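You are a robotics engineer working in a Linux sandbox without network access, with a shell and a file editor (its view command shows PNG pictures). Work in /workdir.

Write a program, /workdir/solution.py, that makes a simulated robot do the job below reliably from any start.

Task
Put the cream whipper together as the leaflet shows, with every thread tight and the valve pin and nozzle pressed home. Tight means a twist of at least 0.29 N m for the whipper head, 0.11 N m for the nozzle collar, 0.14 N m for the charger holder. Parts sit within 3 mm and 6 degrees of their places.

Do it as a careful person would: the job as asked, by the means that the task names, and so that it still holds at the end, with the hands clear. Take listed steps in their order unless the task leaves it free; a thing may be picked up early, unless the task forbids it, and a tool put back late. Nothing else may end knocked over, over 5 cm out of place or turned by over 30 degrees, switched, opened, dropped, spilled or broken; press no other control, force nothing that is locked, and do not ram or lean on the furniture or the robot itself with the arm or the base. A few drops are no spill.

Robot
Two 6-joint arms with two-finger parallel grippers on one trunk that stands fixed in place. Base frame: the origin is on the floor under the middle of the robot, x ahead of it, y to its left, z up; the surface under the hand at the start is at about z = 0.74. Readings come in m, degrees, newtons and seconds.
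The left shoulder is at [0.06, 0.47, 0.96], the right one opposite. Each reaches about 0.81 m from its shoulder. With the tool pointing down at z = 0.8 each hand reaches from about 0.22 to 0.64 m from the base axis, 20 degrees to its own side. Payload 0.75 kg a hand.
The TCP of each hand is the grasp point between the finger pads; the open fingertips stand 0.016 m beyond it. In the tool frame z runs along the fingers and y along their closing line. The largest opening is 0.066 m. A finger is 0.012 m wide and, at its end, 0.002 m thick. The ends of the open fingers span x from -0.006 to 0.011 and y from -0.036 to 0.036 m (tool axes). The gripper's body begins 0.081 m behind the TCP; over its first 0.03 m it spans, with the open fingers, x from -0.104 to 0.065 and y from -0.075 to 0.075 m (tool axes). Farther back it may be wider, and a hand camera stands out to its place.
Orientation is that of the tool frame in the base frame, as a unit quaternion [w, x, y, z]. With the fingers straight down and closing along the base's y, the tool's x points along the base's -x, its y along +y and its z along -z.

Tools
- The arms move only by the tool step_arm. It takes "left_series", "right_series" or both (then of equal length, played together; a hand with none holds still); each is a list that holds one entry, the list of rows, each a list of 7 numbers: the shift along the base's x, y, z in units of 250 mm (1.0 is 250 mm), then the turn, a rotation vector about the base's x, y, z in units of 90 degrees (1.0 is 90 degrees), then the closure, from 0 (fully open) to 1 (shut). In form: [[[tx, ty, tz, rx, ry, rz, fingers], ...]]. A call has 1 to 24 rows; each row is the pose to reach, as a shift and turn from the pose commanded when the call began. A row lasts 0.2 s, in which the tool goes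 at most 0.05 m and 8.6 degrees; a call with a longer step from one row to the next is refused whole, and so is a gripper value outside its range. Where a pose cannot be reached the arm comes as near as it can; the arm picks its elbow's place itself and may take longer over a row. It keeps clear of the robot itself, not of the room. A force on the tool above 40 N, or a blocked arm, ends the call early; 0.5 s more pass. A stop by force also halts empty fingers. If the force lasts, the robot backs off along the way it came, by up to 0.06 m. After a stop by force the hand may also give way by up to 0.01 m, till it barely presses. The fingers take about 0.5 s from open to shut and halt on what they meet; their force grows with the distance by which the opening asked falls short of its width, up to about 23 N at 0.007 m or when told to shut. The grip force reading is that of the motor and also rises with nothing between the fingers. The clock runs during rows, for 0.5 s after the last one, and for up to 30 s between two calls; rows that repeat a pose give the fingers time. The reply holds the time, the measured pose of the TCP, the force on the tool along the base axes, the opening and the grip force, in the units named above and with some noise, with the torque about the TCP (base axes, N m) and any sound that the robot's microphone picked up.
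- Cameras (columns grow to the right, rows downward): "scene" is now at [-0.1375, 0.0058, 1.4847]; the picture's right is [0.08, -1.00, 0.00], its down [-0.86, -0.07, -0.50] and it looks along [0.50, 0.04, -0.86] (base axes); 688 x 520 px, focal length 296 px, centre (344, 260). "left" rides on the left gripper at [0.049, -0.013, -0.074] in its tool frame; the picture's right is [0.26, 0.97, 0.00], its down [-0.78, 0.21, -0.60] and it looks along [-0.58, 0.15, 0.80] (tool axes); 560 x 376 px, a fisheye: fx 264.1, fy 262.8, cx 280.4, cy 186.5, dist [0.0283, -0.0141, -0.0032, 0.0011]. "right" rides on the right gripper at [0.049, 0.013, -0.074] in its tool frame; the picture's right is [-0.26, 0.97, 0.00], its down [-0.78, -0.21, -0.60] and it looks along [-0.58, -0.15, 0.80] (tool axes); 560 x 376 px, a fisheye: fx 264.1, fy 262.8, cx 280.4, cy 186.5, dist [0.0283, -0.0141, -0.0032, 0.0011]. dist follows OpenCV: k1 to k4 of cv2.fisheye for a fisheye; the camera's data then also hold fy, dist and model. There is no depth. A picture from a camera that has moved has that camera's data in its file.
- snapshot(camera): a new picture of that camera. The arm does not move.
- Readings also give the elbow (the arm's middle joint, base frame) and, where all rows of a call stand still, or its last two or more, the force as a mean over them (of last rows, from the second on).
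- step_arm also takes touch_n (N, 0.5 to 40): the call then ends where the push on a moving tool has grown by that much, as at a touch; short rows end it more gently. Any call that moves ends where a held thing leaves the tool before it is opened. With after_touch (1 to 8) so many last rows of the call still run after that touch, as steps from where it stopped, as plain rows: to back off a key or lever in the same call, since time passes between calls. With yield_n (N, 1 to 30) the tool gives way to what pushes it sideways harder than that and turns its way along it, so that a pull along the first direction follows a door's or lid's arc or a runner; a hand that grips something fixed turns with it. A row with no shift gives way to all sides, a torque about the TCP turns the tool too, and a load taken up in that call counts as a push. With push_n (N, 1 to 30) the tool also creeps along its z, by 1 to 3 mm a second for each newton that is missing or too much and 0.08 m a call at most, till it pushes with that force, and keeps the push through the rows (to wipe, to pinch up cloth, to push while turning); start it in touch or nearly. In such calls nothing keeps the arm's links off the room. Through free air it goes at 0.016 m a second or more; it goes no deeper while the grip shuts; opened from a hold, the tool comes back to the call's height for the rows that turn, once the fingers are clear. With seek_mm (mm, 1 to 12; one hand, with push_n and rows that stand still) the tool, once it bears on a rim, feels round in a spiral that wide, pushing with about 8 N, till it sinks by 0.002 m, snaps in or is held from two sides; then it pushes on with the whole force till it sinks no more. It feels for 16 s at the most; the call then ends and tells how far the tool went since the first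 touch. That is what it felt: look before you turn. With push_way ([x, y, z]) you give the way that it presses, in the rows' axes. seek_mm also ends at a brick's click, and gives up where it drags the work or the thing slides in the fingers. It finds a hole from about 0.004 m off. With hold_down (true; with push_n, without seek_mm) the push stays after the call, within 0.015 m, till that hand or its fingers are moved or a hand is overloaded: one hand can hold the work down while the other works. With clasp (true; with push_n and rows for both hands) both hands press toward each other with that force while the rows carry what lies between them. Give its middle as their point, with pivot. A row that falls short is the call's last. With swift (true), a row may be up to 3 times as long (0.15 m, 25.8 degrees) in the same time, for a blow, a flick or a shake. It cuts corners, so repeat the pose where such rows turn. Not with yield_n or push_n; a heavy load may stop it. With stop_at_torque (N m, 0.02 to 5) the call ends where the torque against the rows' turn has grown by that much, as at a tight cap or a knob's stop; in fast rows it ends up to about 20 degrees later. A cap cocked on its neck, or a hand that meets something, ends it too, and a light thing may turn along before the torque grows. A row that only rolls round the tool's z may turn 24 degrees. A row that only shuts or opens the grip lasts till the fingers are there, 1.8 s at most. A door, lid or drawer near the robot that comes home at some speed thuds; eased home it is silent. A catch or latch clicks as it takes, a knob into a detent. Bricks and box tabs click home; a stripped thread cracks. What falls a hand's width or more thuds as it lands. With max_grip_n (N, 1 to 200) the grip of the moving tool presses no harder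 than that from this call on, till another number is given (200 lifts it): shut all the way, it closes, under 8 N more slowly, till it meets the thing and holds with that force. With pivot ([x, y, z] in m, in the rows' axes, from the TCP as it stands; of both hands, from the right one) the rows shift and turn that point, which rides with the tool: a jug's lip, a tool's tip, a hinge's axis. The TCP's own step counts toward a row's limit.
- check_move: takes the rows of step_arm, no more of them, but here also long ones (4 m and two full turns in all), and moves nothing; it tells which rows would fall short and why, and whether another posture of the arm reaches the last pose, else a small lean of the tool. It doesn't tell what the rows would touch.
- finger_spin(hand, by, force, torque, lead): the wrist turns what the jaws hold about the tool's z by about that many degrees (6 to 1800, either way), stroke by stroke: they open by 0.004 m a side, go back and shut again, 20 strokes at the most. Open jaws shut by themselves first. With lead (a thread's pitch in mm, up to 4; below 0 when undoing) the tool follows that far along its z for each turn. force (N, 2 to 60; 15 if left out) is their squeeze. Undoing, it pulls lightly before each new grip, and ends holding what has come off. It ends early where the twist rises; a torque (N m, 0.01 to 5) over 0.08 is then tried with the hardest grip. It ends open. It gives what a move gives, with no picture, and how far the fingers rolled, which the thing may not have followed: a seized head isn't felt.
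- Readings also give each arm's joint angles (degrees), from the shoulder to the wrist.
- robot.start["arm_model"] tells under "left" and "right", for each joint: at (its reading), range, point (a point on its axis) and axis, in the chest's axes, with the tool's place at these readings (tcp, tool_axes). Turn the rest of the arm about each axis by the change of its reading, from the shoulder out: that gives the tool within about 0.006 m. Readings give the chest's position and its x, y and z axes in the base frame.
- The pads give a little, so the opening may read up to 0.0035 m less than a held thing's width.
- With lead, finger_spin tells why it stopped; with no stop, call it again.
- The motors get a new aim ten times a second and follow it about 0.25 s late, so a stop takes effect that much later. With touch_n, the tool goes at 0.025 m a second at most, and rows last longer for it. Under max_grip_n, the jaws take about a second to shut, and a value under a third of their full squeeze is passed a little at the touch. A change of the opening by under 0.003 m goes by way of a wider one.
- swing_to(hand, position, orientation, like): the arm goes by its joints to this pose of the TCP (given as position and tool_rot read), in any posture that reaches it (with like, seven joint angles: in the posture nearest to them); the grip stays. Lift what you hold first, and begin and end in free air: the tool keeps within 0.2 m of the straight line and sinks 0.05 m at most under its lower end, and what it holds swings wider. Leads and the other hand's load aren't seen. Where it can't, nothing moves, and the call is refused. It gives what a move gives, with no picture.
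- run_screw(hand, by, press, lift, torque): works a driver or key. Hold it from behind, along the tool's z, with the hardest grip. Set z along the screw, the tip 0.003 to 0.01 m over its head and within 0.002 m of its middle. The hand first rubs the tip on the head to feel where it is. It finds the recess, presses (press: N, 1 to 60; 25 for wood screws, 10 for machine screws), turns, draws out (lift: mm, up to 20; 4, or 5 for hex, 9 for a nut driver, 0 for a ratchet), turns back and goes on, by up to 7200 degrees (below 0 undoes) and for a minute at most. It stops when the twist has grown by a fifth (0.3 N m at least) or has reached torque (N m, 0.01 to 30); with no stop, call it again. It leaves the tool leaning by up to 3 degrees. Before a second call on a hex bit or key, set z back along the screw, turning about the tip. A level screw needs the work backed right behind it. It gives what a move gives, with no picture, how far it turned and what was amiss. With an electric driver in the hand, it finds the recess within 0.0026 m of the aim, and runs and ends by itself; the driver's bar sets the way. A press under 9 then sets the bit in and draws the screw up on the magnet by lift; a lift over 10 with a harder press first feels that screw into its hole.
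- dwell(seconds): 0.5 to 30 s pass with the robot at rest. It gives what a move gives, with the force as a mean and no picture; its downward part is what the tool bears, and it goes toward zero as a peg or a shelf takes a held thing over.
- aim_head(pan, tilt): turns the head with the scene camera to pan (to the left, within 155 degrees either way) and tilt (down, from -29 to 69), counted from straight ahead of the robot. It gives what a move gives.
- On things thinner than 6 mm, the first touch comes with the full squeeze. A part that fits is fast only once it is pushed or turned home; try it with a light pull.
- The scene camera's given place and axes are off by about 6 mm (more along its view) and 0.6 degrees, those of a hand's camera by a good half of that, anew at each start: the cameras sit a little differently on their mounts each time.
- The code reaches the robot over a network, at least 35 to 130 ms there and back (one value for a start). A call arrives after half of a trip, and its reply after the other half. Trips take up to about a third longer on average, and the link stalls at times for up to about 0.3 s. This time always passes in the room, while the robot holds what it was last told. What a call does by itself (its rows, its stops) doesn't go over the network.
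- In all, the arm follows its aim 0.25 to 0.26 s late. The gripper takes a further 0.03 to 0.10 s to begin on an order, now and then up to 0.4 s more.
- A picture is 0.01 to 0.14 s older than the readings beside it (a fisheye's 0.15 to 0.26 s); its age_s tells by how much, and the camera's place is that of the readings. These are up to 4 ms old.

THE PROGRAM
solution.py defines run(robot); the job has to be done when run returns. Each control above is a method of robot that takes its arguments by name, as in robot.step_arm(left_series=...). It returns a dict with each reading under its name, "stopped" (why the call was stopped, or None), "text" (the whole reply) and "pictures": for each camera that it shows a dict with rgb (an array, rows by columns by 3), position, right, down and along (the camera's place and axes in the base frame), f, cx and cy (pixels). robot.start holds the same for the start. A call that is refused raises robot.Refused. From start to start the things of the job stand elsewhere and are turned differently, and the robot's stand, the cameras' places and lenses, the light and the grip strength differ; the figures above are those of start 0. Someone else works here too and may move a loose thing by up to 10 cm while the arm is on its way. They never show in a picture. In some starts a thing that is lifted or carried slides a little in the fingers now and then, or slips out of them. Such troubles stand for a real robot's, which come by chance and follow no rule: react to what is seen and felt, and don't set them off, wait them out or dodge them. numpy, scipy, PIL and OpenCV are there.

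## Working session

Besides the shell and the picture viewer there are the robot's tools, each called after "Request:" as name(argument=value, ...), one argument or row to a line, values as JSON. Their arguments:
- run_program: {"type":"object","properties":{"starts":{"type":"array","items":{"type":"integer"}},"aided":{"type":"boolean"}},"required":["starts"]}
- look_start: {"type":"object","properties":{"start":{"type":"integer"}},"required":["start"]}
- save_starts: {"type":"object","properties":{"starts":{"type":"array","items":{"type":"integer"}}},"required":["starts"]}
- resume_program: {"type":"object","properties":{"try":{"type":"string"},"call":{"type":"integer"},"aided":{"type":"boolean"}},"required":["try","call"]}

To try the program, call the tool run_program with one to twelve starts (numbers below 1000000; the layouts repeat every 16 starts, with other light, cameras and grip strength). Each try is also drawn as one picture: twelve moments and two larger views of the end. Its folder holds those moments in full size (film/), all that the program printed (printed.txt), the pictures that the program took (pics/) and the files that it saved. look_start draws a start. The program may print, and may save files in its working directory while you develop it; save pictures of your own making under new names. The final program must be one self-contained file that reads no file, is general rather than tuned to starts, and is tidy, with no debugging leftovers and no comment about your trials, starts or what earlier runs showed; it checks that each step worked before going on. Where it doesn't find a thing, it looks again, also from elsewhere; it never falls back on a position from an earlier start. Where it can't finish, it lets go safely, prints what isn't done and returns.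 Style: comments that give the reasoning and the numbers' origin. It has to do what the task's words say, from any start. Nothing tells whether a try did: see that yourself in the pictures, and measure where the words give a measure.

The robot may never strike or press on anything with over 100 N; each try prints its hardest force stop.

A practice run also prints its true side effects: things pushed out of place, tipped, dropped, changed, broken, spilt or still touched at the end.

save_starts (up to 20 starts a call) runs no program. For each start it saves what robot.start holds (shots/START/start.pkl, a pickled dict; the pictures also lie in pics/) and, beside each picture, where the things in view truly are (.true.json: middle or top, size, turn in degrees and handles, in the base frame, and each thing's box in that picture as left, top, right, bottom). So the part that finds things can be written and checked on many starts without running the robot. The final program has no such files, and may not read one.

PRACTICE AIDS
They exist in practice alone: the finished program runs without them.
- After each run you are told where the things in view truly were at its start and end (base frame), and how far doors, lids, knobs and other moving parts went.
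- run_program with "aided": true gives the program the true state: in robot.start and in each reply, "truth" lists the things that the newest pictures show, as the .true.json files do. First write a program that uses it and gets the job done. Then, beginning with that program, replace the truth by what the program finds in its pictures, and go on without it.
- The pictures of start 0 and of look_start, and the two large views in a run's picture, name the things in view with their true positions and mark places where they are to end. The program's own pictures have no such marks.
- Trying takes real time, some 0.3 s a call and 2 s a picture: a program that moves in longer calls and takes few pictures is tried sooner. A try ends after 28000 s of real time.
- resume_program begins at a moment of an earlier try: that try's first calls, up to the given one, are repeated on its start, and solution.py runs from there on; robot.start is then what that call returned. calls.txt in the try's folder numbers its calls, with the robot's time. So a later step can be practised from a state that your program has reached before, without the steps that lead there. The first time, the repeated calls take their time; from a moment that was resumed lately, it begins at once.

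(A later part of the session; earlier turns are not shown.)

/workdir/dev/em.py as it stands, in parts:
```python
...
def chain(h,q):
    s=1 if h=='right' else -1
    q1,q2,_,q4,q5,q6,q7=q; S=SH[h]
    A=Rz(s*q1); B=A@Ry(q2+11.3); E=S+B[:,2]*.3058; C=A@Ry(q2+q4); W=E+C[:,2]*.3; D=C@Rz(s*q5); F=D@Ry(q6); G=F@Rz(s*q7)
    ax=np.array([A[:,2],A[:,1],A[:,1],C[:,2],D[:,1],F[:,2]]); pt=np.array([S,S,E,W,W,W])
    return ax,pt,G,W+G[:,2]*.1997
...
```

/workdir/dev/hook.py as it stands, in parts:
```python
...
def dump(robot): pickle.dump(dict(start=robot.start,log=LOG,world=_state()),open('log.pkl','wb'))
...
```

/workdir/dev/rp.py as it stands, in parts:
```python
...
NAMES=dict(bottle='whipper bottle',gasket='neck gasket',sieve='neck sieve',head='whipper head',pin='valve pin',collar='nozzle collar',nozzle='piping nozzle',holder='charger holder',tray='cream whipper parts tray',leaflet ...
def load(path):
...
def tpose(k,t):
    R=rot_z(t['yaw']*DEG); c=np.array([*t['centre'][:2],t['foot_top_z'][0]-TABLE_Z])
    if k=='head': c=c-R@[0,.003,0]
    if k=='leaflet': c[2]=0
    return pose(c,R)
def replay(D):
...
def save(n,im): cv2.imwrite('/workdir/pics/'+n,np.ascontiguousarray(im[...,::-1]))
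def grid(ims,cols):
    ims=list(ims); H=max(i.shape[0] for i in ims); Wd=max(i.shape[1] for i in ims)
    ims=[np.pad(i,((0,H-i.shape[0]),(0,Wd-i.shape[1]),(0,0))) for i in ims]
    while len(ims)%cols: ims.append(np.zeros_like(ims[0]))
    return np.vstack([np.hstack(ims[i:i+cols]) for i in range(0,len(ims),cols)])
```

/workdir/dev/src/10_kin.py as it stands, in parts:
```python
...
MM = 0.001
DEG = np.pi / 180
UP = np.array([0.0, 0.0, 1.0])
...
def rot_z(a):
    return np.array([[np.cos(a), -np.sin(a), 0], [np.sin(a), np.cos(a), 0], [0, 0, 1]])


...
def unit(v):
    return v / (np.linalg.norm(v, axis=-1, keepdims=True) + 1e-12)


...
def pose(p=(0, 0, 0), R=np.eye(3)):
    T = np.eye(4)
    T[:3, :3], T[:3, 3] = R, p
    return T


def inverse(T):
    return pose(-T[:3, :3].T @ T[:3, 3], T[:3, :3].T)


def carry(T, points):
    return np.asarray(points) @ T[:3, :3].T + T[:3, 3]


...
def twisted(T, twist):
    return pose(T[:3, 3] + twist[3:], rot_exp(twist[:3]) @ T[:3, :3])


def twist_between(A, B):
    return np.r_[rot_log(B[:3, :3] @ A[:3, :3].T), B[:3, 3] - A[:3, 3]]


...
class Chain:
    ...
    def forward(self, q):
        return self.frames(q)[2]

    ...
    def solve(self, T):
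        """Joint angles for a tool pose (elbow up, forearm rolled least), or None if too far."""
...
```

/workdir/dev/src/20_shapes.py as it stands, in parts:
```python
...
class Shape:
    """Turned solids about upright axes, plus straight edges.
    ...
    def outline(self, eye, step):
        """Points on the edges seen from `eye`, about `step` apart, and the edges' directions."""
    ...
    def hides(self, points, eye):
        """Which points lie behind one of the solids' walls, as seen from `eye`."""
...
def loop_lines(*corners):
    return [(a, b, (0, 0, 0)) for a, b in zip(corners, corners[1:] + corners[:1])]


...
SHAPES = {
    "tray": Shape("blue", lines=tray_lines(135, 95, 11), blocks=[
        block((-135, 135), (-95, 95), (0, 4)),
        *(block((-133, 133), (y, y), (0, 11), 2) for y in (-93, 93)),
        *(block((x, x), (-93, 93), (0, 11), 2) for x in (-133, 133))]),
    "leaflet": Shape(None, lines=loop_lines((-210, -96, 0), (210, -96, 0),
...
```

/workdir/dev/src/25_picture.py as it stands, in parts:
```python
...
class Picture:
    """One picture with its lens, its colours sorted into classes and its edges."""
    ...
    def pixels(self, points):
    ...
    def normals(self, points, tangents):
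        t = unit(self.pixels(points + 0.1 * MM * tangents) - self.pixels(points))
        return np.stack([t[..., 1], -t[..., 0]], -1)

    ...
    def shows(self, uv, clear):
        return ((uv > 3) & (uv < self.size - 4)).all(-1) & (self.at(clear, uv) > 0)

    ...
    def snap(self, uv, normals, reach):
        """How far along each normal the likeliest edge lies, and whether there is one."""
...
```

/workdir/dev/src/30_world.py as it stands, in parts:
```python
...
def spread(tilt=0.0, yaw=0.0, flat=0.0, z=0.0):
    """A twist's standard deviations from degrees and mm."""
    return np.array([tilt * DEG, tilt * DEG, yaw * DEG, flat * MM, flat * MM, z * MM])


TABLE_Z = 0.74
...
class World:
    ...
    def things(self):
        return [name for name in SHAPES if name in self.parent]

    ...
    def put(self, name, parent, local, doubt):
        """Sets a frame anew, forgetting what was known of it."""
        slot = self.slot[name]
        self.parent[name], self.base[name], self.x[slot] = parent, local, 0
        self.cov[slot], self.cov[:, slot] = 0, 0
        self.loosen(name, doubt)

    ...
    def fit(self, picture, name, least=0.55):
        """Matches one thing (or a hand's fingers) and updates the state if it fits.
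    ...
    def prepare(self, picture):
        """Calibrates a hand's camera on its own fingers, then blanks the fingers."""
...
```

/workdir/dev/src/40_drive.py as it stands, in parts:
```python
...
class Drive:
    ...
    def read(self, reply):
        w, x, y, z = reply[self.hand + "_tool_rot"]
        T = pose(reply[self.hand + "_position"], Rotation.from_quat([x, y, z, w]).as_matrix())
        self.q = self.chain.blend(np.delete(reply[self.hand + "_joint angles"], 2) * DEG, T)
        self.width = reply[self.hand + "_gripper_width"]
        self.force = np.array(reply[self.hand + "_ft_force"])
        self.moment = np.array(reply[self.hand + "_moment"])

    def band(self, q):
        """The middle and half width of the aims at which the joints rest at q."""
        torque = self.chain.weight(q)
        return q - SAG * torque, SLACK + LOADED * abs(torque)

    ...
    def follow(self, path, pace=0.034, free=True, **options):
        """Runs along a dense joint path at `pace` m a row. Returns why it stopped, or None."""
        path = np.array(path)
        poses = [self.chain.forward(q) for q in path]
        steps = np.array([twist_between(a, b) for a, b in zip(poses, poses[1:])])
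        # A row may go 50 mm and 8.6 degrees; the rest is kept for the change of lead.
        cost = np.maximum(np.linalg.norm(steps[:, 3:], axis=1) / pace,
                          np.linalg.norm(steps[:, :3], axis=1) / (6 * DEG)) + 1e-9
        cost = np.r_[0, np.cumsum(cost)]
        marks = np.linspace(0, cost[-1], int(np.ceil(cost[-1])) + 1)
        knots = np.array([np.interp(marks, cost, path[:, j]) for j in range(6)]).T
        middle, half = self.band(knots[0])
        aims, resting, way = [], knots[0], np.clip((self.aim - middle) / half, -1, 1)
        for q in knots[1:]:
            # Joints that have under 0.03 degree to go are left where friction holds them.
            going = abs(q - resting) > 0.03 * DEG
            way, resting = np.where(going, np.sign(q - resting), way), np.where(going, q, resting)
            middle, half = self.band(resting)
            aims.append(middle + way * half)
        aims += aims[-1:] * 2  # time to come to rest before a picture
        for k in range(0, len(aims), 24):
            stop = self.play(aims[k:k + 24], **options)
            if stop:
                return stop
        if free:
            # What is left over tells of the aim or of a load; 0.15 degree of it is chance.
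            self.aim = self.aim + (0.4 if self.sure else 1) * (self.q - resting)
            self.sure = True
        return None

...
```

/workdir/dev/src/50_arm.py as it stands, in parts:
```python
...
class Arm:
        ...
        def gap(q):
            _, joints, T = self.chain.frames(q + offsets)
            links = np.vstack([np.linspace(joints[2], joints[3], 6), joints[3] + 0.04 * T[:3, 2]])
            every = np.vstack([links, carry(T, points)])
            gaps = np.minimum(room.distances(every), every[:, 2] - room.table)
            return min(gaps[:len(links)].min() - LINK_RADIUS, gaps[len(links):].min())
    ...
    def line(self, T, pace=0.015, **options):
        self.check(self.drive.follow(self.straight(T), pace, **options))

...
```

```bash
cd /workdir; grep -h -v '{' runs/009_start*/notes.txt
```

```text
35 pin step_arm was refused: row 1 steps farther than a row can; nothing moved
35 pin step_arm was refused: row 1 steps farther than a row can; nothing moved
35 collar step_arm was refused: row 1 steps farther than a row can; nothing moved
35 collar step_arm was refused: row 1 steps farther than a row can; nothing moved
35 nozzle step_arm was refused: row 1 steps farther than a row can; nothing moved
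35 nozzle step_arm was refused: row 1 steps farther than a row can; nothing moved
35 holder step_arm was refused: row 1 steps farther than a row can; nothing moved
35 holder step_arm was refused: row 1 steps farther than a row can; nothing moved
52 settle [ 0.25  1.94 -1.23] [-0.29 -0.32  0.61] [ 0.01 -0.03 -0.77] [ 0.22  0.26 -0.78]
29 settle [-0.81 -2.72 -0.53] [1.69 0.14 0.4 ] [0.69 0.52 2.23] [0.41 0.43 1.23]
32 head step_arm was refused: row 1 steps farther than a row can; nothing moved
32 head step_arm was refused: row 1 steps farther than a row can; nothing moved
32 head step_arm was refused: row 1 steps farther than a row can; nothing moved
32 head step_arm was refused: row 1 steps farther than a row can; nothing moved
49 settle [-1.5  -0.61  0.18] [ 1.31 -1.07  0.43] [-0.11  0.33 -0.65] [-0.43  0.73 -0.44]
56 settle [-0.29 -0.72 -3.09] [ 1.77 -0.39  0.92] [0.54 0.21 0.44] [-0.45  0.7  -0.44]
63 settle [ 2.9   2.88 -2.51] [ 1.23 -1.48  1.53] [-0.3  -0.1   0.86] [-0.43  0.12  0.06]
70 settle [-2.16  1.1  -1.13] [1.31 0.12 0.34] [-0.62  0.02 -0.05] [-1.19 -0.58  0.17]
25 collar no free way for the right arm
25 collar no free way for the right arm
30 settle [-3.56 -3.47 -6.08] [-0.08  0.2   1.62] [-0.02  0.55  0.62] [0.41 0.82 0.34]
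30 nozzle the right camera finds no view of [ 0.31 -0.09  0.74]
35 settle [ 1.01  1.38 -0.41] [ 0.87 -1.01  0.54] [ 0.59 -0.3  -0.19] [-0.88  1.12 -0.18]
54 settle [-1.12  2.41 -1.4 ] [ 0.8  -0.5   0.83] [ 0.44 -0.72  0.75] [ 0.23 -0.43  0.75]
61 settle [-1.1  -1.57 -0.93] [-0.29  0.27 -0.17] [1.08 0.26 1.04] [-0.04 -0.42 -0.04]
```

```bash
cd /workdir/dev && export OMP_NUM_THREADS=1 OPENBLAS_NUM_THREADS=1 && python3 - <<'E'
p='src/40_drive.py'; s=open(p).read()
s=s.replace('''            middle, half = self.band(resting)
            aims.append(middle + way * half)
''','''            middle, half = self.band(resting)
            aim = middle + way * half
            last = aims[-1] if aims else self.aim
            step = twist_between(self.chain.forward(last), self.chain.forward(aim))
            if np.linalg.norm(step[3:]) > 0.047 or np.linalg.norm(step[:3]) > 8 * DEG:
                aims.append((last + aim) / 2)
            aims.append(aim)
''')
open(p,'w').write(s)
E
cat > coll.py <<'E'
exec(open('rp.py').read())
out=[]
for path in sorted(glob.glob('/workdir/runs/007_*')+glob.glob('/workdir/runs/009_*')):
    D=load(path); W,G=replay(D); pics=[]
    T0={k:t for k,t in D['truth'].items() if t['tilt']==0 or k=='leaflet'}
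    for k,t in T0.items(): W.put(k,'table',tpose(k,t),spread(0,.3,.3,0))
    for p in G:
        moved=[t['name'] for t in p.e['r']['truth'] for k in T0 if NAMES[k]==t['name'] and np.abs(np.subtract(t['centre'],T0[k]['centre'])).max()>.002]
        if moved: break
        W.prepare(p)
        if p.camera=='scene': continue
        r={n:W.fit(p,n) for n in W.things() if n!='leaflet'}
        W.aim(p); del p.edges,p.colours,p.e; p.pose[2,3]-=W.x[W.slot['table']][5]; p.r=r; pics.append(p.__dict__)
    out.append((path,{k:pose(UP*TABLE_Z)@tpose(k,t) for k,t in T0.items()},pics)); print(path,len(pics))
pickle.dump(out,open('coll.pkl','wb'))
E
python3 coll.py; cat >> rp.py <<'E'
def mk(d):
    p=Picture.__new__(Picture); p.__dict__.update(d); return p
def virt(p,C,half,n=300,pts=None,gam=1.):
    z=C-p.pose[:3,3]; Dd=np.linalg.norm(z); z=z/Dd; x=unit(np.cross(z,UP)); y=np.cross(z,x); g=np.linspace(-half,half,n)
    uv=np.float32(p.pixels(C+g[None,:,None]*x+g[:,None,None]*y)); im=cv2.remap(p.rgb,uv,None,cv2.INTER_CUBIC)
    im=(255*(im/255.)**gam).astype(np.uint8)
    if pts is not None:
        Q=pts-p.pose[:3,3]; Q=p.pose[:3,3]+Q*(Dd/(Q@z))[:,None]-C
        for a,b in zip(Q@x,Q@y): cv2.circle(im,(int((a/half+1)*(n-1)/2*4),int((b/half+1)*(n-1)/2*4)),4,(0,255,0),-1,cv2.LINE_AA,2)
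    return im
E
cat > v1.py <<'E'
exec(open('rp.py').read())
S=pickle.load(open('coll.pkl','rb')); ims=[]
for n in sys.argv[2:]:
    c=[]
    for path,T,pics in S:
        for d in pics:
            if n in T and d['r'].get(n) is not None:
                p=mk(d); sh=SHAPES[n]; C=carry(T[n],UP*max(sh.height/2,sh.height-.025)); D=np.linalg.norm(C-p.pose[:3,3]); el=(p.pose[2,3]-C[2])/D
                if p.shows(p.pixels(C),p.clear): c.append((D*(1+el*.8)*(1+.03*(p.camera=='left')),p,C,T[n]))
    c.sort(key=lambda a:a[0])
    for _,p,C,T in c[:int(sys.argv[1])]:
        ims.append(virt(p,C,dict(head=.045,bottle=.045,pin=.016,collar=.024,nozzle=.02,holder=.035,sieve=.033,gasket=.035)[n],n=275,gam=.5 if n=='collar' else .9))
save('m.png',grid(ims,6))
E
python3 v1.py 6 head bottle pin collar
```

```text
/workdir/runs/007_start1 21
/workdir/runs/007_start4 26
/workdir/runs/007_start7 27
/workdir/runs/009_start2 18
/workdir/runs/009_start3 22
/workdir/runs/009_start9 15
```

View /workdir/pics/m.png

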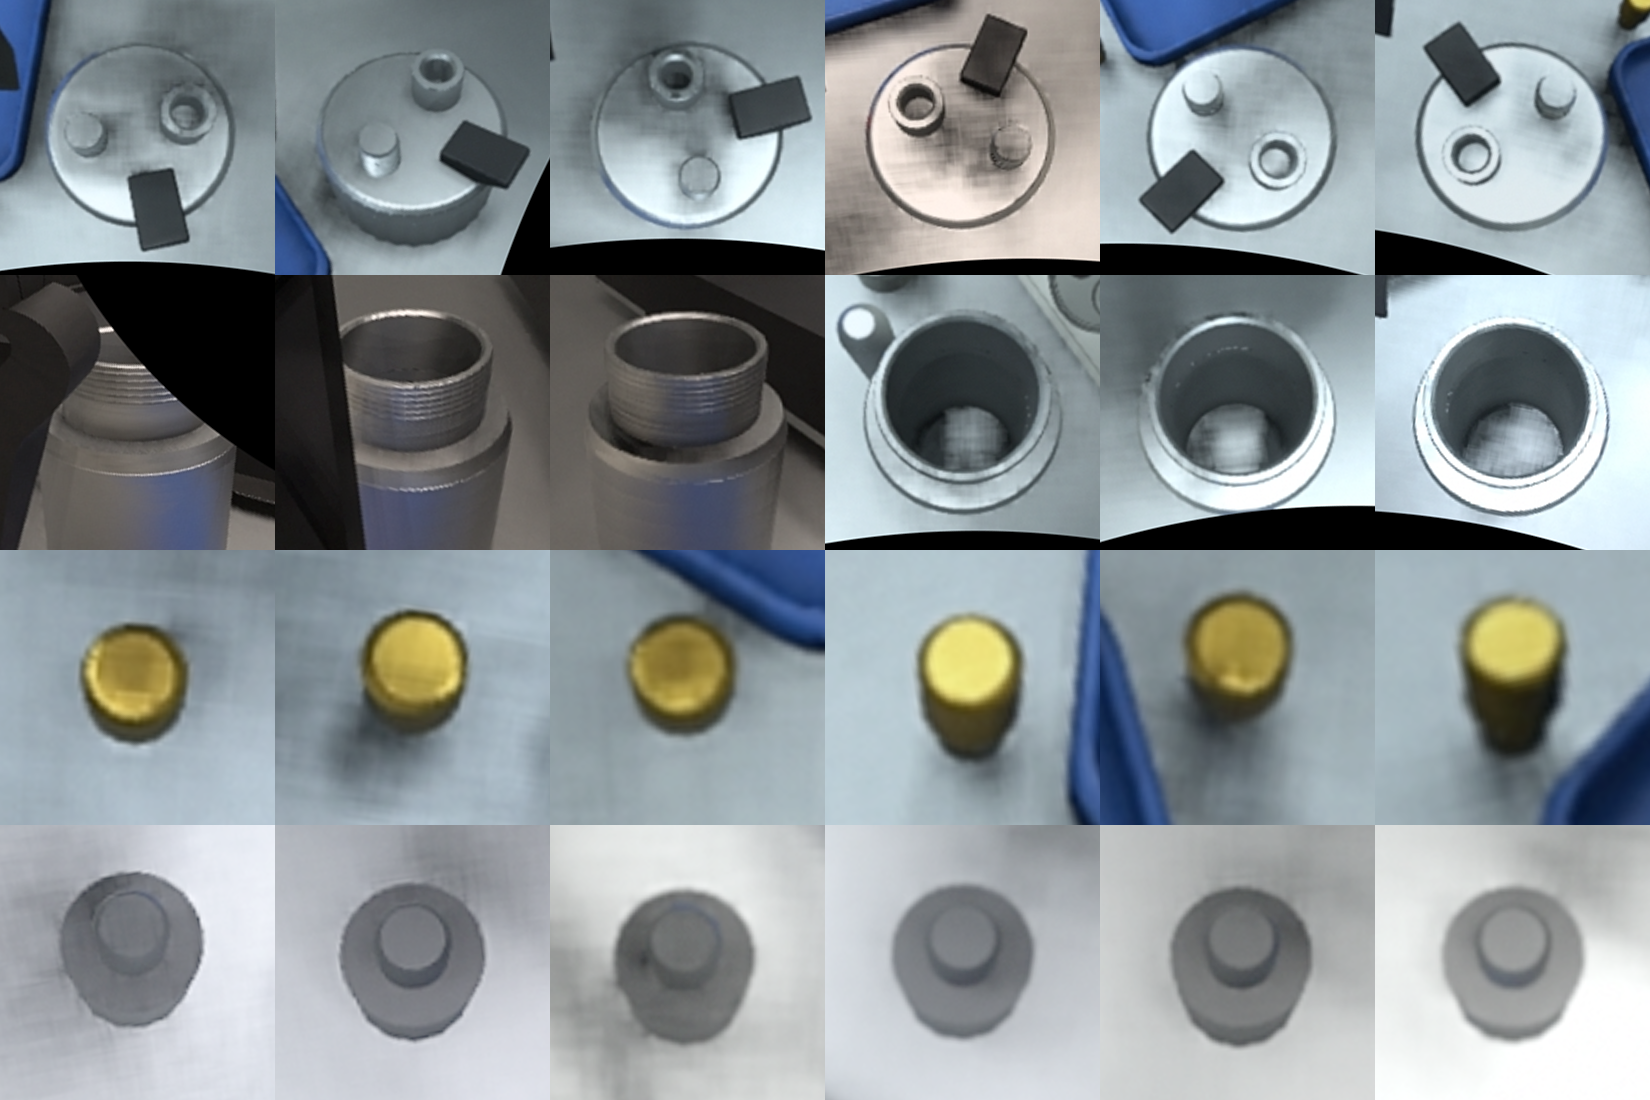

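```bash
cd /workdir/dev && export OMP_NUM_THREADS=1 OPENBLAS_NUM_THREADS=1 && cat > sb.py <<'E'
exec(open('rp.py').read())
import os,json
P0=dict(tray=dict(a=135,b=95,h=11,a0=135,b0=95),
 leaflet=dict(w=210,y0=-92,z0=2,y1=25,z1=265),
 bottle=dict(R0=33,R=33,z1=124,R2=30.5,z2=131,n=23.7,nt=23.5,nz=152,i=21),
 gasket=dict(R=30,I=25,h=7.5,h0=.5),
 sieve=dict(b0=19,b=19.4,z=25,R=23.5,Rt=23.2,h=32,I=17),
 head=dict(R0=29.7,R=29.8,z=28.5,Rt=28.3,zt=30.5,ox=-15,oy=0,oR=7.8,oT=7.5,oz=40,oI=4.8,ix=15.5,iy=0,iR=5.8,iT=5.4,iz=41,lw=6,ly0=15,lz0=38,ly1=35,lz1=45,ly2=36,lz2=40,lz3=33),
 pin=dict(r0=3.5,r=4,z=11,R=6,z2=21.2,Rt=5.2),
 collar=dict(R0=11.8,R=11.8,z=26.5,s=5.8,st=5.5,h=39),
 nozzle=dict(R0=9,R=9,z=12,t=6.6,h=30,I=4),
 holder=dict(R0=12.3,R=12.4,z=78,t=6.5,h=87))
def make(n,p):
    p=types.SimpleNamespace(**p)
    if n=='tray':
        L=[]
        for turn in range(4):
            R=rot_z(turn*np.pi/2); half=(95,135)[turn%2]
            for z,way,out in((0,1,(p.a0,p.b0)[turn%2]),(p.h,-1,(p.a,p.b)[turn%2])): L.append((R@[out,12-half,z],R@[out,half-12,z],way*R[:,0]))
        return Shape(None,lines=L)
    if n=='leaflet': return Shape(None,lines=loop_lines((-p.w,p.y0,p.z0),(p.w,p.y0,p.z0),(p.w,p.y1,p.z1),(-p.w,p.y1,p.z1)))
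    S=dict(
     bottle=lambda:[(0,0,[(0,0,''),(p.R0,0,'c'),(p.R,1,'s'),(p.R,p.z1,'c'),(p.R2,p.z2,'c'),(p.n,p.z2,'s'),(p.n,p.nz-.5,''),(p.nt,p.nz,'c'),(p.i,p.nz,'c'),(p.i,100,''),(0,100,'')])],
     gasket=lambda:[(0,0,[(p.I,p.h0,'c'),(p.R,p.h0,'c'),(p.R,p.h,'c'),(p.I,p.h,'c')])],
     sieve=lambda:[(0,0,[(0,0,''),(p.b0,0,'c'),(p.b,1,'s'),(p.b,p.z,''),(p.R,p.z,'cs'),(p.R,p.h-.5,''),(p.Rt,p.h,'c'),(p.I,p.h,'c'),(p.I,3,''),(0,3,'')])],
     head=lambda:[(0,0,[(0,0,''),(p.R0,0,'c'),(p.R,1,'s'),(p.R,p.z,'c'),(p.Rt,p.zt,'c'),(0,p.zt,'')]),(p.ox,p.oy,[(0,p.zt,''),(p.oR,p.zt,'cs'),(p.oR,p.oz-.5,''),(p.oT,p.oz,'c'),(p.oI,p.oz,'c'),(p.oI,p.zt,'')]),(p.ix,p.iy,[(0,p.zt,''),(p.iR,p.zt,'cs'),(p.iR,p.iz-.5,''),(p.iT,p.iz,'c'),(0,p.iz,'')])],
     pin=lambda:[(0,0,[(0,0,''),(p.r0,0,'c'),(p.r,1,'s'),(p.r,p.z,''),(p.R,p.z,'cs'),(p.R,p.z2,'c'),(p.Rt,22,'c'),(0,22,'')])],
     collar=lambda:[(0,0,[(0,0,''),(p.R0,0,'c'),(p.R,1,'s'),(p.R,p.z,'c'),(p.s,p.z,'s'),(p.s,p.h-.5,''),(p.st,p.h,'c'),(0,p.h,'')])],
     nozzle=lambda:[(0,0,[(0,0,''),(p.R0,0,'c'),(p.R,1,'s'),(p.R,p.z,'s'),(p.t,p.h,'c'),(p.I,p.h,'c'),(p.I,5,''),(0,5,'')])],
     holder=lambda:[(0,0,[(0,0,''),(p.R0,0,'c'),(p.R,1,'s'),(p.R,p.z,''),(p.t,p.h,'c'),(0,p.h,'')])])[n]()
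    L=[]
    if n=='head':
        w=p.lw; A=lambda s:(s*w,p.ly0,p.lz0); B=lambda s:(s*w,p.ly1,p.lz1); C=lambda s:(s*w,p.ly2,p.lz2); E=lambda s:(s*w,p.ly0+1,p.lz3); d=np.array([0,p.ly1-p.ly0,p.lz1-p.lz0])
        for s in(-1,1): L+=[(A(s),B(s),(-s,0,0)),(E(s),C(s),(s,0,0))]
        L+=[(A(-1),A(1),d),(E(-1),E(1),-d),(B(-1),B(1),-d),(C(-1),C(1),d)]
    return Shape(None,S,L)
def outl(sh,eye,step):
    P=[];T=[];ID=[]
    for kind in('circles','sides','lines'):
        for i,f in enumerate(getattr(sh,kind)):
            o=types.SimpleNamespace(circles=[],sides=[],lines=[]); setattr(o,kind,[f])
            try: a,b=Shape.outline(o,eye,step)
            except ValueError: continue
            P.append(a);T.append(b);ID+=[kind[0]+str(i)]*len(a)
    return np.vstack(P),np.vstack(T),np.array(ID)
if __name__=='__main__':
  S=pickle.load(open('coll.pkl','rb')); S=[(a,T,[mk(d) for d in pics]) for a,T,pics in S]
  PP=json.load(open('sb.json')) if os.path.exists('sb.json') else {}
  PP={n:{k:PP.get(n,{}).get(k,v) for k,v in d.items()} for n,d in P0.items()}
  keys=[('s',n,k) for n in PP for k in PP[n]]
  for a,(_,T,pics) in enumerate(S):
      keys+=[('o',a,n,j) for n in T for j in(2,3,4)]+[('v',a,i,j) for i in range(len(pics)) for j in range(6)]
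  ix={k:i for i,k in enumerate(keys)}; N=len(keys); X=np.zeros(N); sd=np.zeros(N)
  for k,i in ix.items():
      if k[0]=='s': X[i]=PP[k[1]][k[2]]-P0[k[1]][k[2]]; sd[i]=(1.5 if k[1]!='leaflet' and not k[2].startswith('l') else 6)
      elif k[0]=='o': sd[i]=(.3*DEG if k[3]==2 else .3*MM)
      else: sd[i]=.6*DEG if k[3]<3 else 4*MM
  for reach in eval(sys.argv[1]):
    PP={n:{k:P0[n][k]+X[ix['s',n,k]] for k in P0[n]} for n in P0}; SH={n:make(n,PP[n]) for n in PP}; SD={n:{k:make(n,{**PP[n],k:PP[n][k]+1e-4}) for k in PP[n]} for n in PP}
    blocks=[]
    for a,(_,T0,pics) in enumerate(S):
        T={n:twisted(T0[n],np.r_[0,0,X[[ix['o',a,n,j] for j in(2,3,4)]],0]) for n in T0}
        for i,p in enumerate(pics):
            p.__dict__.setdefault('p0',p.pose); vi=[ix['v',a,i,j] for j in range(6)]; p.pose=twisted(p.p0,X[vi])
            for n in T:
                if n!='leaflet' and p.r.get(n) is None: continue
                eye=carry(inverse(T[n]),p.pose[:3,3]); far=np.linalg.norm(eye-SH[n].middle); step=4*far/264
                if far>.33 and n not in('tray','leaflet'): continue
                P,Tn,ID=outl(SH[n],eye,step); W=carry(T[n],P); uv=p.pixels(W); ok=p.shows(uv,p.clear)
                for m in T:
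                    into=inverse(T[m]); ok&=~SH[m].hides(carry(into,W),carry(into,p.pose[:3,3]))
                if ok.sum()<5: continue
                nr=p.normals(W,Tn@T[n][:3,:3].T); gap,found=p.snap(uv,nr,reach*(2 if n=='leaflet' and reach>2 else 1))
                g=np.stack([((p.pixels(W+d)-uv)*nr).sum(1) for d in np.eye(3)*1e-6],-1)/1e-6; J=[];I=[]
                for k in PP[n]:
                    Q=outl(SD[n][k],eye,step)[0]
                    if Q.shape==P.shape: J.append((((Q-P)@T[n][:3,:3].T)*g).sum(1)/1e-4); I.append(ix['s',n,k])
                o=np.c_[np.cross(W-T[n][:3,3],g),g]; c=np.c_[np.cross(W-p.pose[:3,3],g),g]
                J=np.c_[np.array(J).T,o[:,2:5],-c]; I+=[ix['o',a,n,j] for j in(2,3,4)]+vi
                blocks.append((np.array(I),J[ok],gap[ok],found[ok],n,ID[ok],far))
    dx=np.zeros(N)
    for it in range(6):
        H=np.diag(sd**-2); b=-X/sd**2
        for I,J,r,f,n,_,_ in blocks:
            w=f/(max(.3,reach/6)**2+(r-J@dx[I])**2)/(10 if n=='leaflet' else 2); H[np.ix_(I,I)]+=J.T@(J*w[:,None]); b[I]+=J.T@(w*r)
        dx=np.linalg.solve(H,b)
    X+=dx; print(reach,np.median(abs(np.concatenate([(r-J@dx[I])[f] for I,J,r,f,*_ in blocks]))).round(3),flush=True)
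  PP={n:{k:float(P0[n][k]+X[ix['s',n,k]]) for k in P0[n]} for n in P0}; json.dump(PP,open('sb.json','w'))
  for n in PP:
    B=[b for b in blocks if b[4]==n]; r=np.concatenate([(r-J@dx[I]) for I,J,r,*_ in B]); f=np.concatenate([b[3] for b in B]); ID=np.concatenate([b[5] for b in B])
    print(n,' '.join(f'{k}={v:.1f}' for k,v in PP[n].items()),'|',' '.join(f'{d}:{(f&(abs(r)<.7))[ID==d].mean():.2f}' for d in sorted(set(ID))))
  out=[]
  for a,(path,T0,pics) in enumerate(S):
    for i,p in enumerate(pics): p.pose=twisted(p.p0,X[[ix['v',a,i,j] for j in range(6)]])
    out.append((path,{n:twisted(T0[n],np.r_[0,0,X[[ix['o',a,n,j] for j in(2,3,4)]],0]) for n in T0},[p.__dict__ for p in pics]))
  pickle.dump(out,open('coll2.pkl','wb'))
E
time python3 sb.py "(4,3,3,2,2,2)"
```

```text
4 0.298
3 0.247
3 0.23
2 0.211
2 0.207
2 0.204
tray a=135.0 b=94.9 h=12.7 a0=133.6 b0=94.6 | l0:0.91 l1:0.93 l2:0.59 l3:0.89 l4:0.82 l5:0.98 l6:0.88 l7:0.97
leaflet w=209.8 y0=-95.8 z0=5.5 y1=54.0 z1=265.8 | l0:0.96 l1:0.95 l2:0.73 l3:0.98
bottle R0=31.6 R=33.0 z1=124.7 R2=30.9 z2=129.7 n=23.5 nt=23.6 nz=151.6 i=21.9 | c0:0.56 c1:0.82 c2:0.84 c3:0.79 c4:0.86 s0:0.88 s1:0.64
gasket R=29.7 I=25.3 h=7.5 h0=-0.9 | c0:0.74 c1:0.82 c2:0.99 c3:0.88
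sieve b0=18.3 b=20.0 z=23.2 R=22.9 Rt=23.4 h=31.5 I=17.6 | c0:0.75 c1:0.60 c2:1.00 c3:1.00 s0:0.88 s1:0.68
head R0=29.9 R=29.9 z=30.1 Rt=27.6 zt=31.2 ox=-14.2 oy=-0.0 oR=7.9 oT=6.4 oz=41.1 oI=5.5 ix=16.0 iy=-0.0 iR=5.9 iT=4.8 iz=44.7 lw=7.2 ly0=13.8 lz0=36.4 ly1=35.5 lz1=40.7 ly2=35.6 lz2=41.1 lz3=37.7 | c0:0.90 c1:0.56 c2:0.67 c3:0.94 c4:0.56 c5:0.59 c6:0.68 c7:0.81 l0:0.93 l1:0.67 l2:0.96 l3:0.64 l4:0.89 l5:0.92 l6:0.94 l7:0.85 s0:0.72 s1:0.73 s2:0.85
pin r0=3.7 r=4.6 z=9.6 R=6.0 z2=21.0 Rt=5.3 | c0:0.88 c1:0.81 c2:0.61 c3:0.70 s0:0.90 s1:0.97
collar R0=11.9 R=12.0 z=27.8 s=6.0 st=4.7 h=38.7 | c0:1.00 c1:0.89 c2:0.84 s0:1.00 s1:0.84
nozzle R0=9.3 R=9.2 z=13.0 t=6.9 h=29.7 I=4.7 | c0:0.97 c1:0.85 c2:0.89 s0:0.99 s1:0.92
holder R0=12.5 R=12.4 z=78.0 t=6.9 h=86.0 | c0:0.98 c1:0.82 s0:0.97
real	0m49.146s
user	0m47.442s
sys	0m1.680s
```

```bash
cd /workdir/dev && export OMP_NUM_THREADS=1 OPENBLAS_NUM_THREADS=1 && python3 sb.py "(2,2,2)" | tail -10 | cut -d'|' -f1; cat > v2.py <<'E'
__name__='x'; exec(open('sb.py').read())
S=pickle.load(open('coll2.pkl','rb')); PP=json.load(open('sb.json')); ims=[]
for n in sys.argv[2:]:
    c=[]; sh=make(n,PP[n])
    for path,T,pics in S:
        for d in pics:
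            if n in T and d['r'].get(n) is not None:
                p=mk(d); C=carry(T[n],UP*max(sh.height/2,sh.height-.025)); D=np.linalg.norm(C-p.pose[:3,3]); el=(p.pose[2,3]-C[2])/D
                if p.shows(p.pixels(C+[[.03,0,0],[-.03,0,0],[0,.03,0],[0,-.03,0]]),p.clear).all(): c.append((D*(.1+el)**1.5,p,C,T[n]))
    c.sort(key=lambda a:a[0])
    for _,p,C,T in c[:int(sys.argv[1])]:
        eye=carry(inverse(T),p.pose[:3,3]); P,_=sh.outline(eye,.0018); P=P[~sh.hides(P,eye)]
        for pts in(None,carry(T,P)): ims.append(virt(p,C,dict(head=.04,bottle=.04,pin=.016,collar=.024,nozzle=.02,holder=.035,sieve=.033,gasket=.035)[n],n=275,pts=pts,gam=.5 if n=='collar' else .8))
save('m.png',grid(ims,6))
E
python3 v2.py 3 head sieve gasket nozzle pin
```

```text
tray a=135.1 b=95.0 h=12.3 a0=133.8 b0=94.7 
leaflet w=209.7 y0=-95.8 z0=5.3 y1=54.0 z1=265.8 
bottle R0=32.3 R=33.0 z1=124.6 R2=30.9 z2=129.4 n=23.5 nt=23.6 nz=151.3 i=21.9 
gasket R=29.7 I=25.3 h=7.3 h0=-1.2 
sieve b0=19.4 b=20.0 z=22.8 R=22.9 Rt=23.4 h=31.3 I=17.6 
head R0=29.9 R=29.8 z=30.2 Rt=27.4 zt=31.6 ox=-14.0 oy=0.0 oR=8.0 oT=6.0 oz=41.6 oI=5.4 ix=16.1 iy=0.0 iR=5.9 iT=4.8 iz=44.7 lw=7.2 ly0=13.8 lz0=36.4 ly1=35.4 lz1=40.5 ly2=35.5 lz2=41.2 lz3=37.3 
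pin r0=3.5 r=4.6 z=9.8 R=6.0 z2=21.1 Rt=5.4 
collar R0=11.9 R=12.0 z=27.6 s=6.0 st=4.7 h=38.5 
nozzle R0=9.3 R=9.2 z=12.6 t=6.9 h=29.5 I=4.7 
holder R0=12.5 R=12.4 z=78.0 t=6.9 h=85.8 
```

View /workdir/pics/m.png

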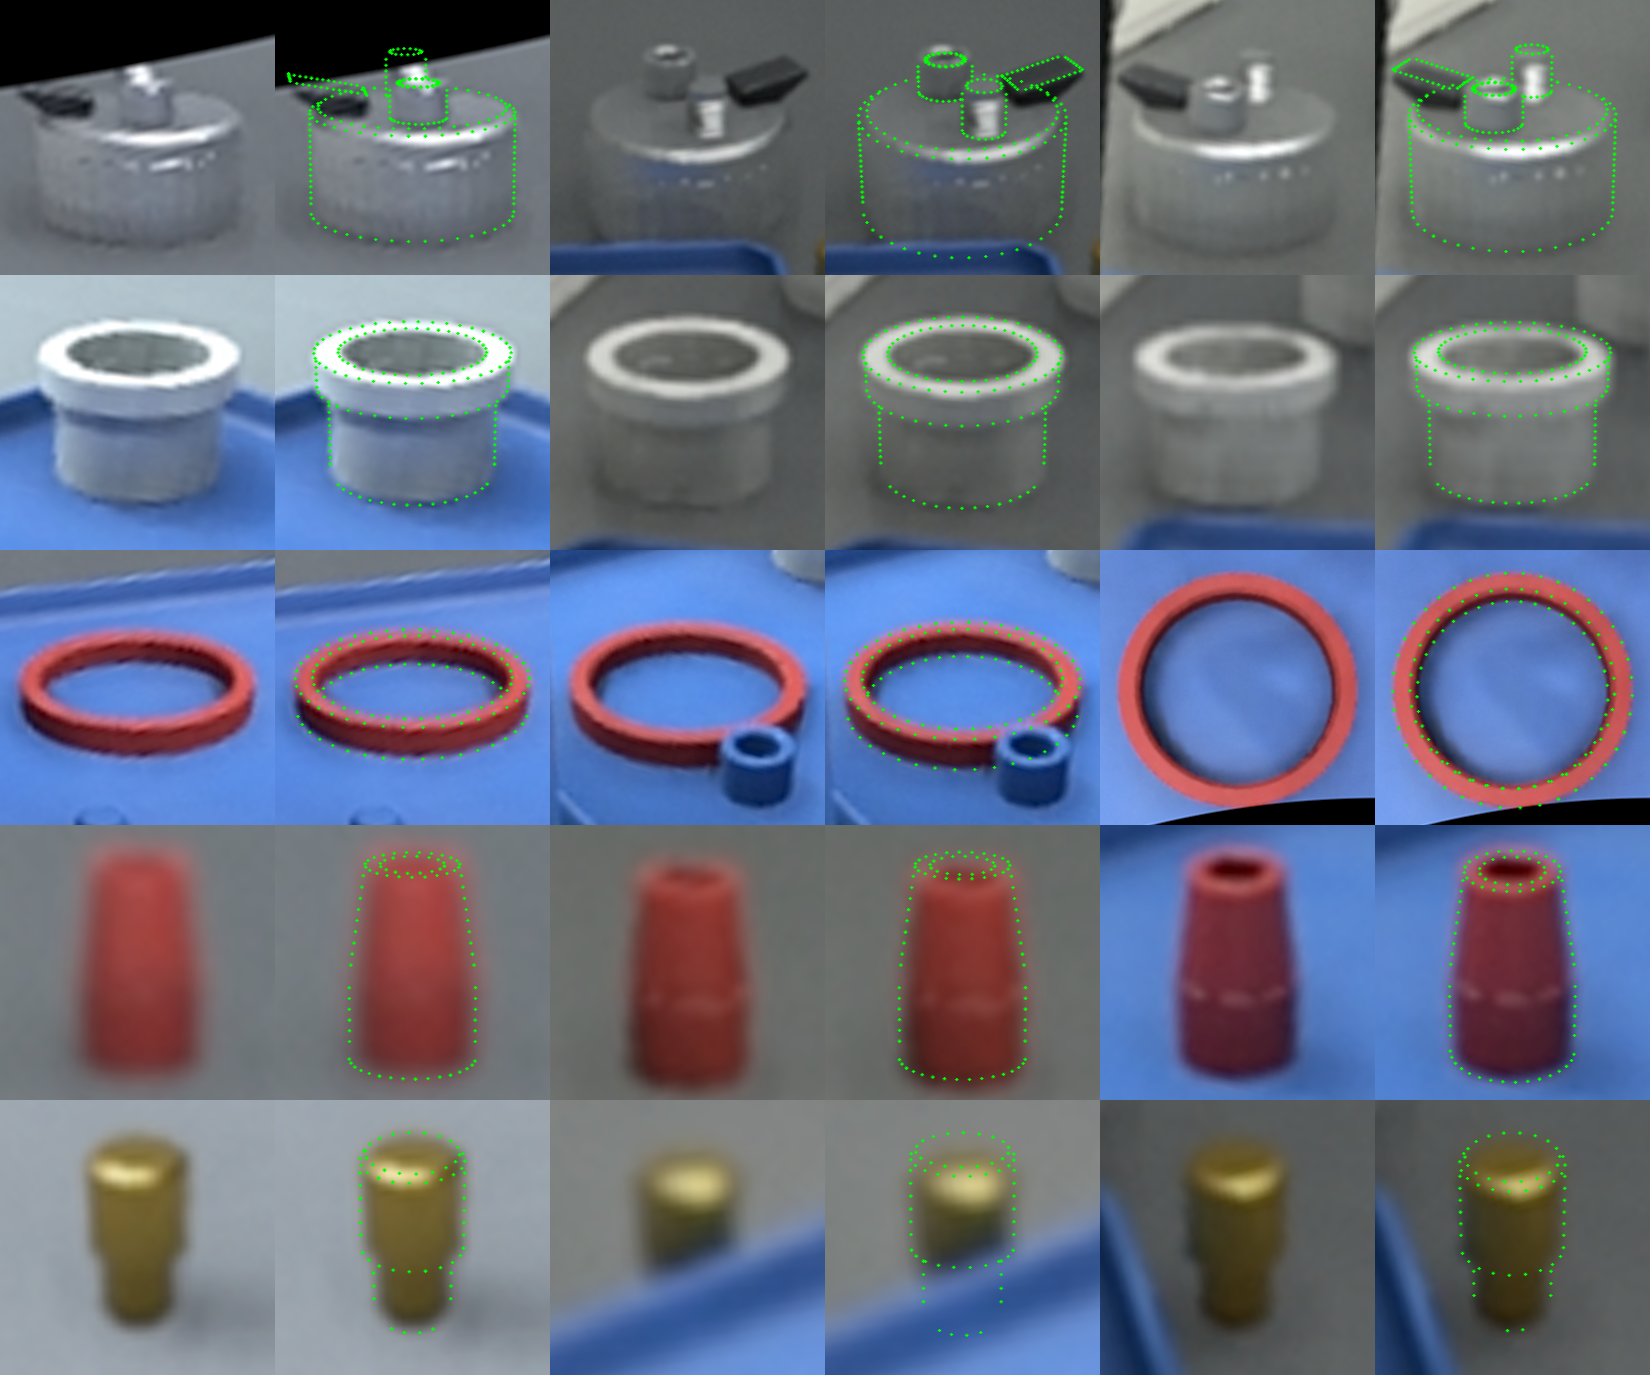

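```bash
cd /workdir/dev && export OMP_NUM_THREADS=1 OPENBLAS_NUM_THREADS=1 && python3 - <<'E'
import json
s=open('sb.py').read()
a=s.index("        w=p.lw;"); b=s.index("    return Shape(None,S,L)")
s=s[:a]+'''        w=p.lw; A=lambda s:(s*w,p.ly0,p.lz0); B=lambda s:(s*w,p.ly1,p.lz1); C=lambda s:(s*w,p.ly2,p.lz2); E=lambda s:(s*w,p.ly0,p.lz3); F=lambda s:(s*w,p.ly4,p.lz3)
        for s in(-1,1): L+=[(A(s),B(s),(-s,0,0)),(E(s),F(s),(s,0,0)),(F(s),C(s),(s,0,0))]
        L+=[(A(-1),A(1),(0,1,0)),(E(-1),E(1),(0,-1,0)),(B(-1),B(1),(0,-1,1))]
    if n=='tray': pass
'''+s[b:]
s=s.replace("lw=6,ly0=15,lz0=38,ly1=35,lz1=45,ly2=36,lz2=40,lz3=33","lw=7,ly0=14,lz0=36.5,ly1=35.5,lz1=41,ly2=36,lz2=39.5,lz3=32,ly4=27").replace("zt=30.5,ox=-15,oy=0,oR=7.8,oT=7.5,oz=40,oI=4.8,ix=15.5,iy=0,iR=5.8,iT=5.4,iz=41","zt=32,ox=-14,oy=0,oR=8,oT=7.7,oz=41.7,oI=5.3,ix=16,iy=0,iR=6,iT=5.2,iz=44.7")
s=s.replace("sd[i]=(1.5 if","sd[i]=.01 if k[2] in('oT','oz') else (1.5 if")
open('sb.py','w').write(s)
P=json.load(open('sb.json')); P['head']={k:v for k,v in P['head'].items() if k in('R0','R','z','Rt')}; json.dump(P,open('sb.json','w'))
E
python3 sb.py "(3,2,2)" | grep head; cat > v3.py <<'E'
exec(open('rp.py').read())
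S=pickle.load(open('coll2.pkl','rb')); ims=[]
for path,T,pics in S:
    acc=[]
    for d in pics:
        p=mk(d); g=np.stack(np.meshgrid(np.linspace(-.14,.14,561),np.linspace(-.1,.1,401),[.018]),-1)[:,:,0]
        uv=p.pixels(carry(T['tray'],g)); im=cv2.remap(p.rgb,np.float32(uv),None,cv2.INTER_CUBIC).astype(float); im[~p.shows(uv,p.clear)]=np.nan
        if np.linalg.norm(p.pose[:3,3]-T['tray'][:3,3])<.36: acc.append(im/np.nanmedian(im)*110)
    im=np.nan_to_num(np.nanmedian(acc,0)).clip(0,255).astype(np.uint8)
    for x in range(0,561,40): cv2.line(im,(x,0),(x,400),(255,255,255) if x!=280 else (255,255,0),1)
    for y in range(0,401,40): cv2.line(im,(0,y),(560,y),(255,255,255) if y!=200 else (255,255,0),1)
    ims.append(im)
save('m.png',grid(ims[:3],3))
E
python3 v3.py 2>/dev/null
```

```text
head R0=30.1 R=29.9 z=29.4 Rt=27.4 zt=31.0 ox=-14.1 oy=0.0 oR=8.1 oT=7.7 oz=41.7 oI=5.5 ix=16.1 iy=0.0 iR=5.9 iT=4.8 iz=44.0 lw=7.0 ly0=14.0 lz0=36.4 ly1=35.6 lz1=39.8 ly2=36.5 lz2=38.8 lz3=31.3 ly4=25.8 | c0:0.87 c1:0.56 c2:0.64 c3:0.96 c4:0.71 c5:0.70 c6:0.82 c7:0.80 l0:0.93 l1:0.98 l2:0.99 l3:0.99 l4:0.97 l5:0.93 l6:0.95 l7:0.94 l8:0.93 s0:0.71 s1:0.73 s2:0.85
```

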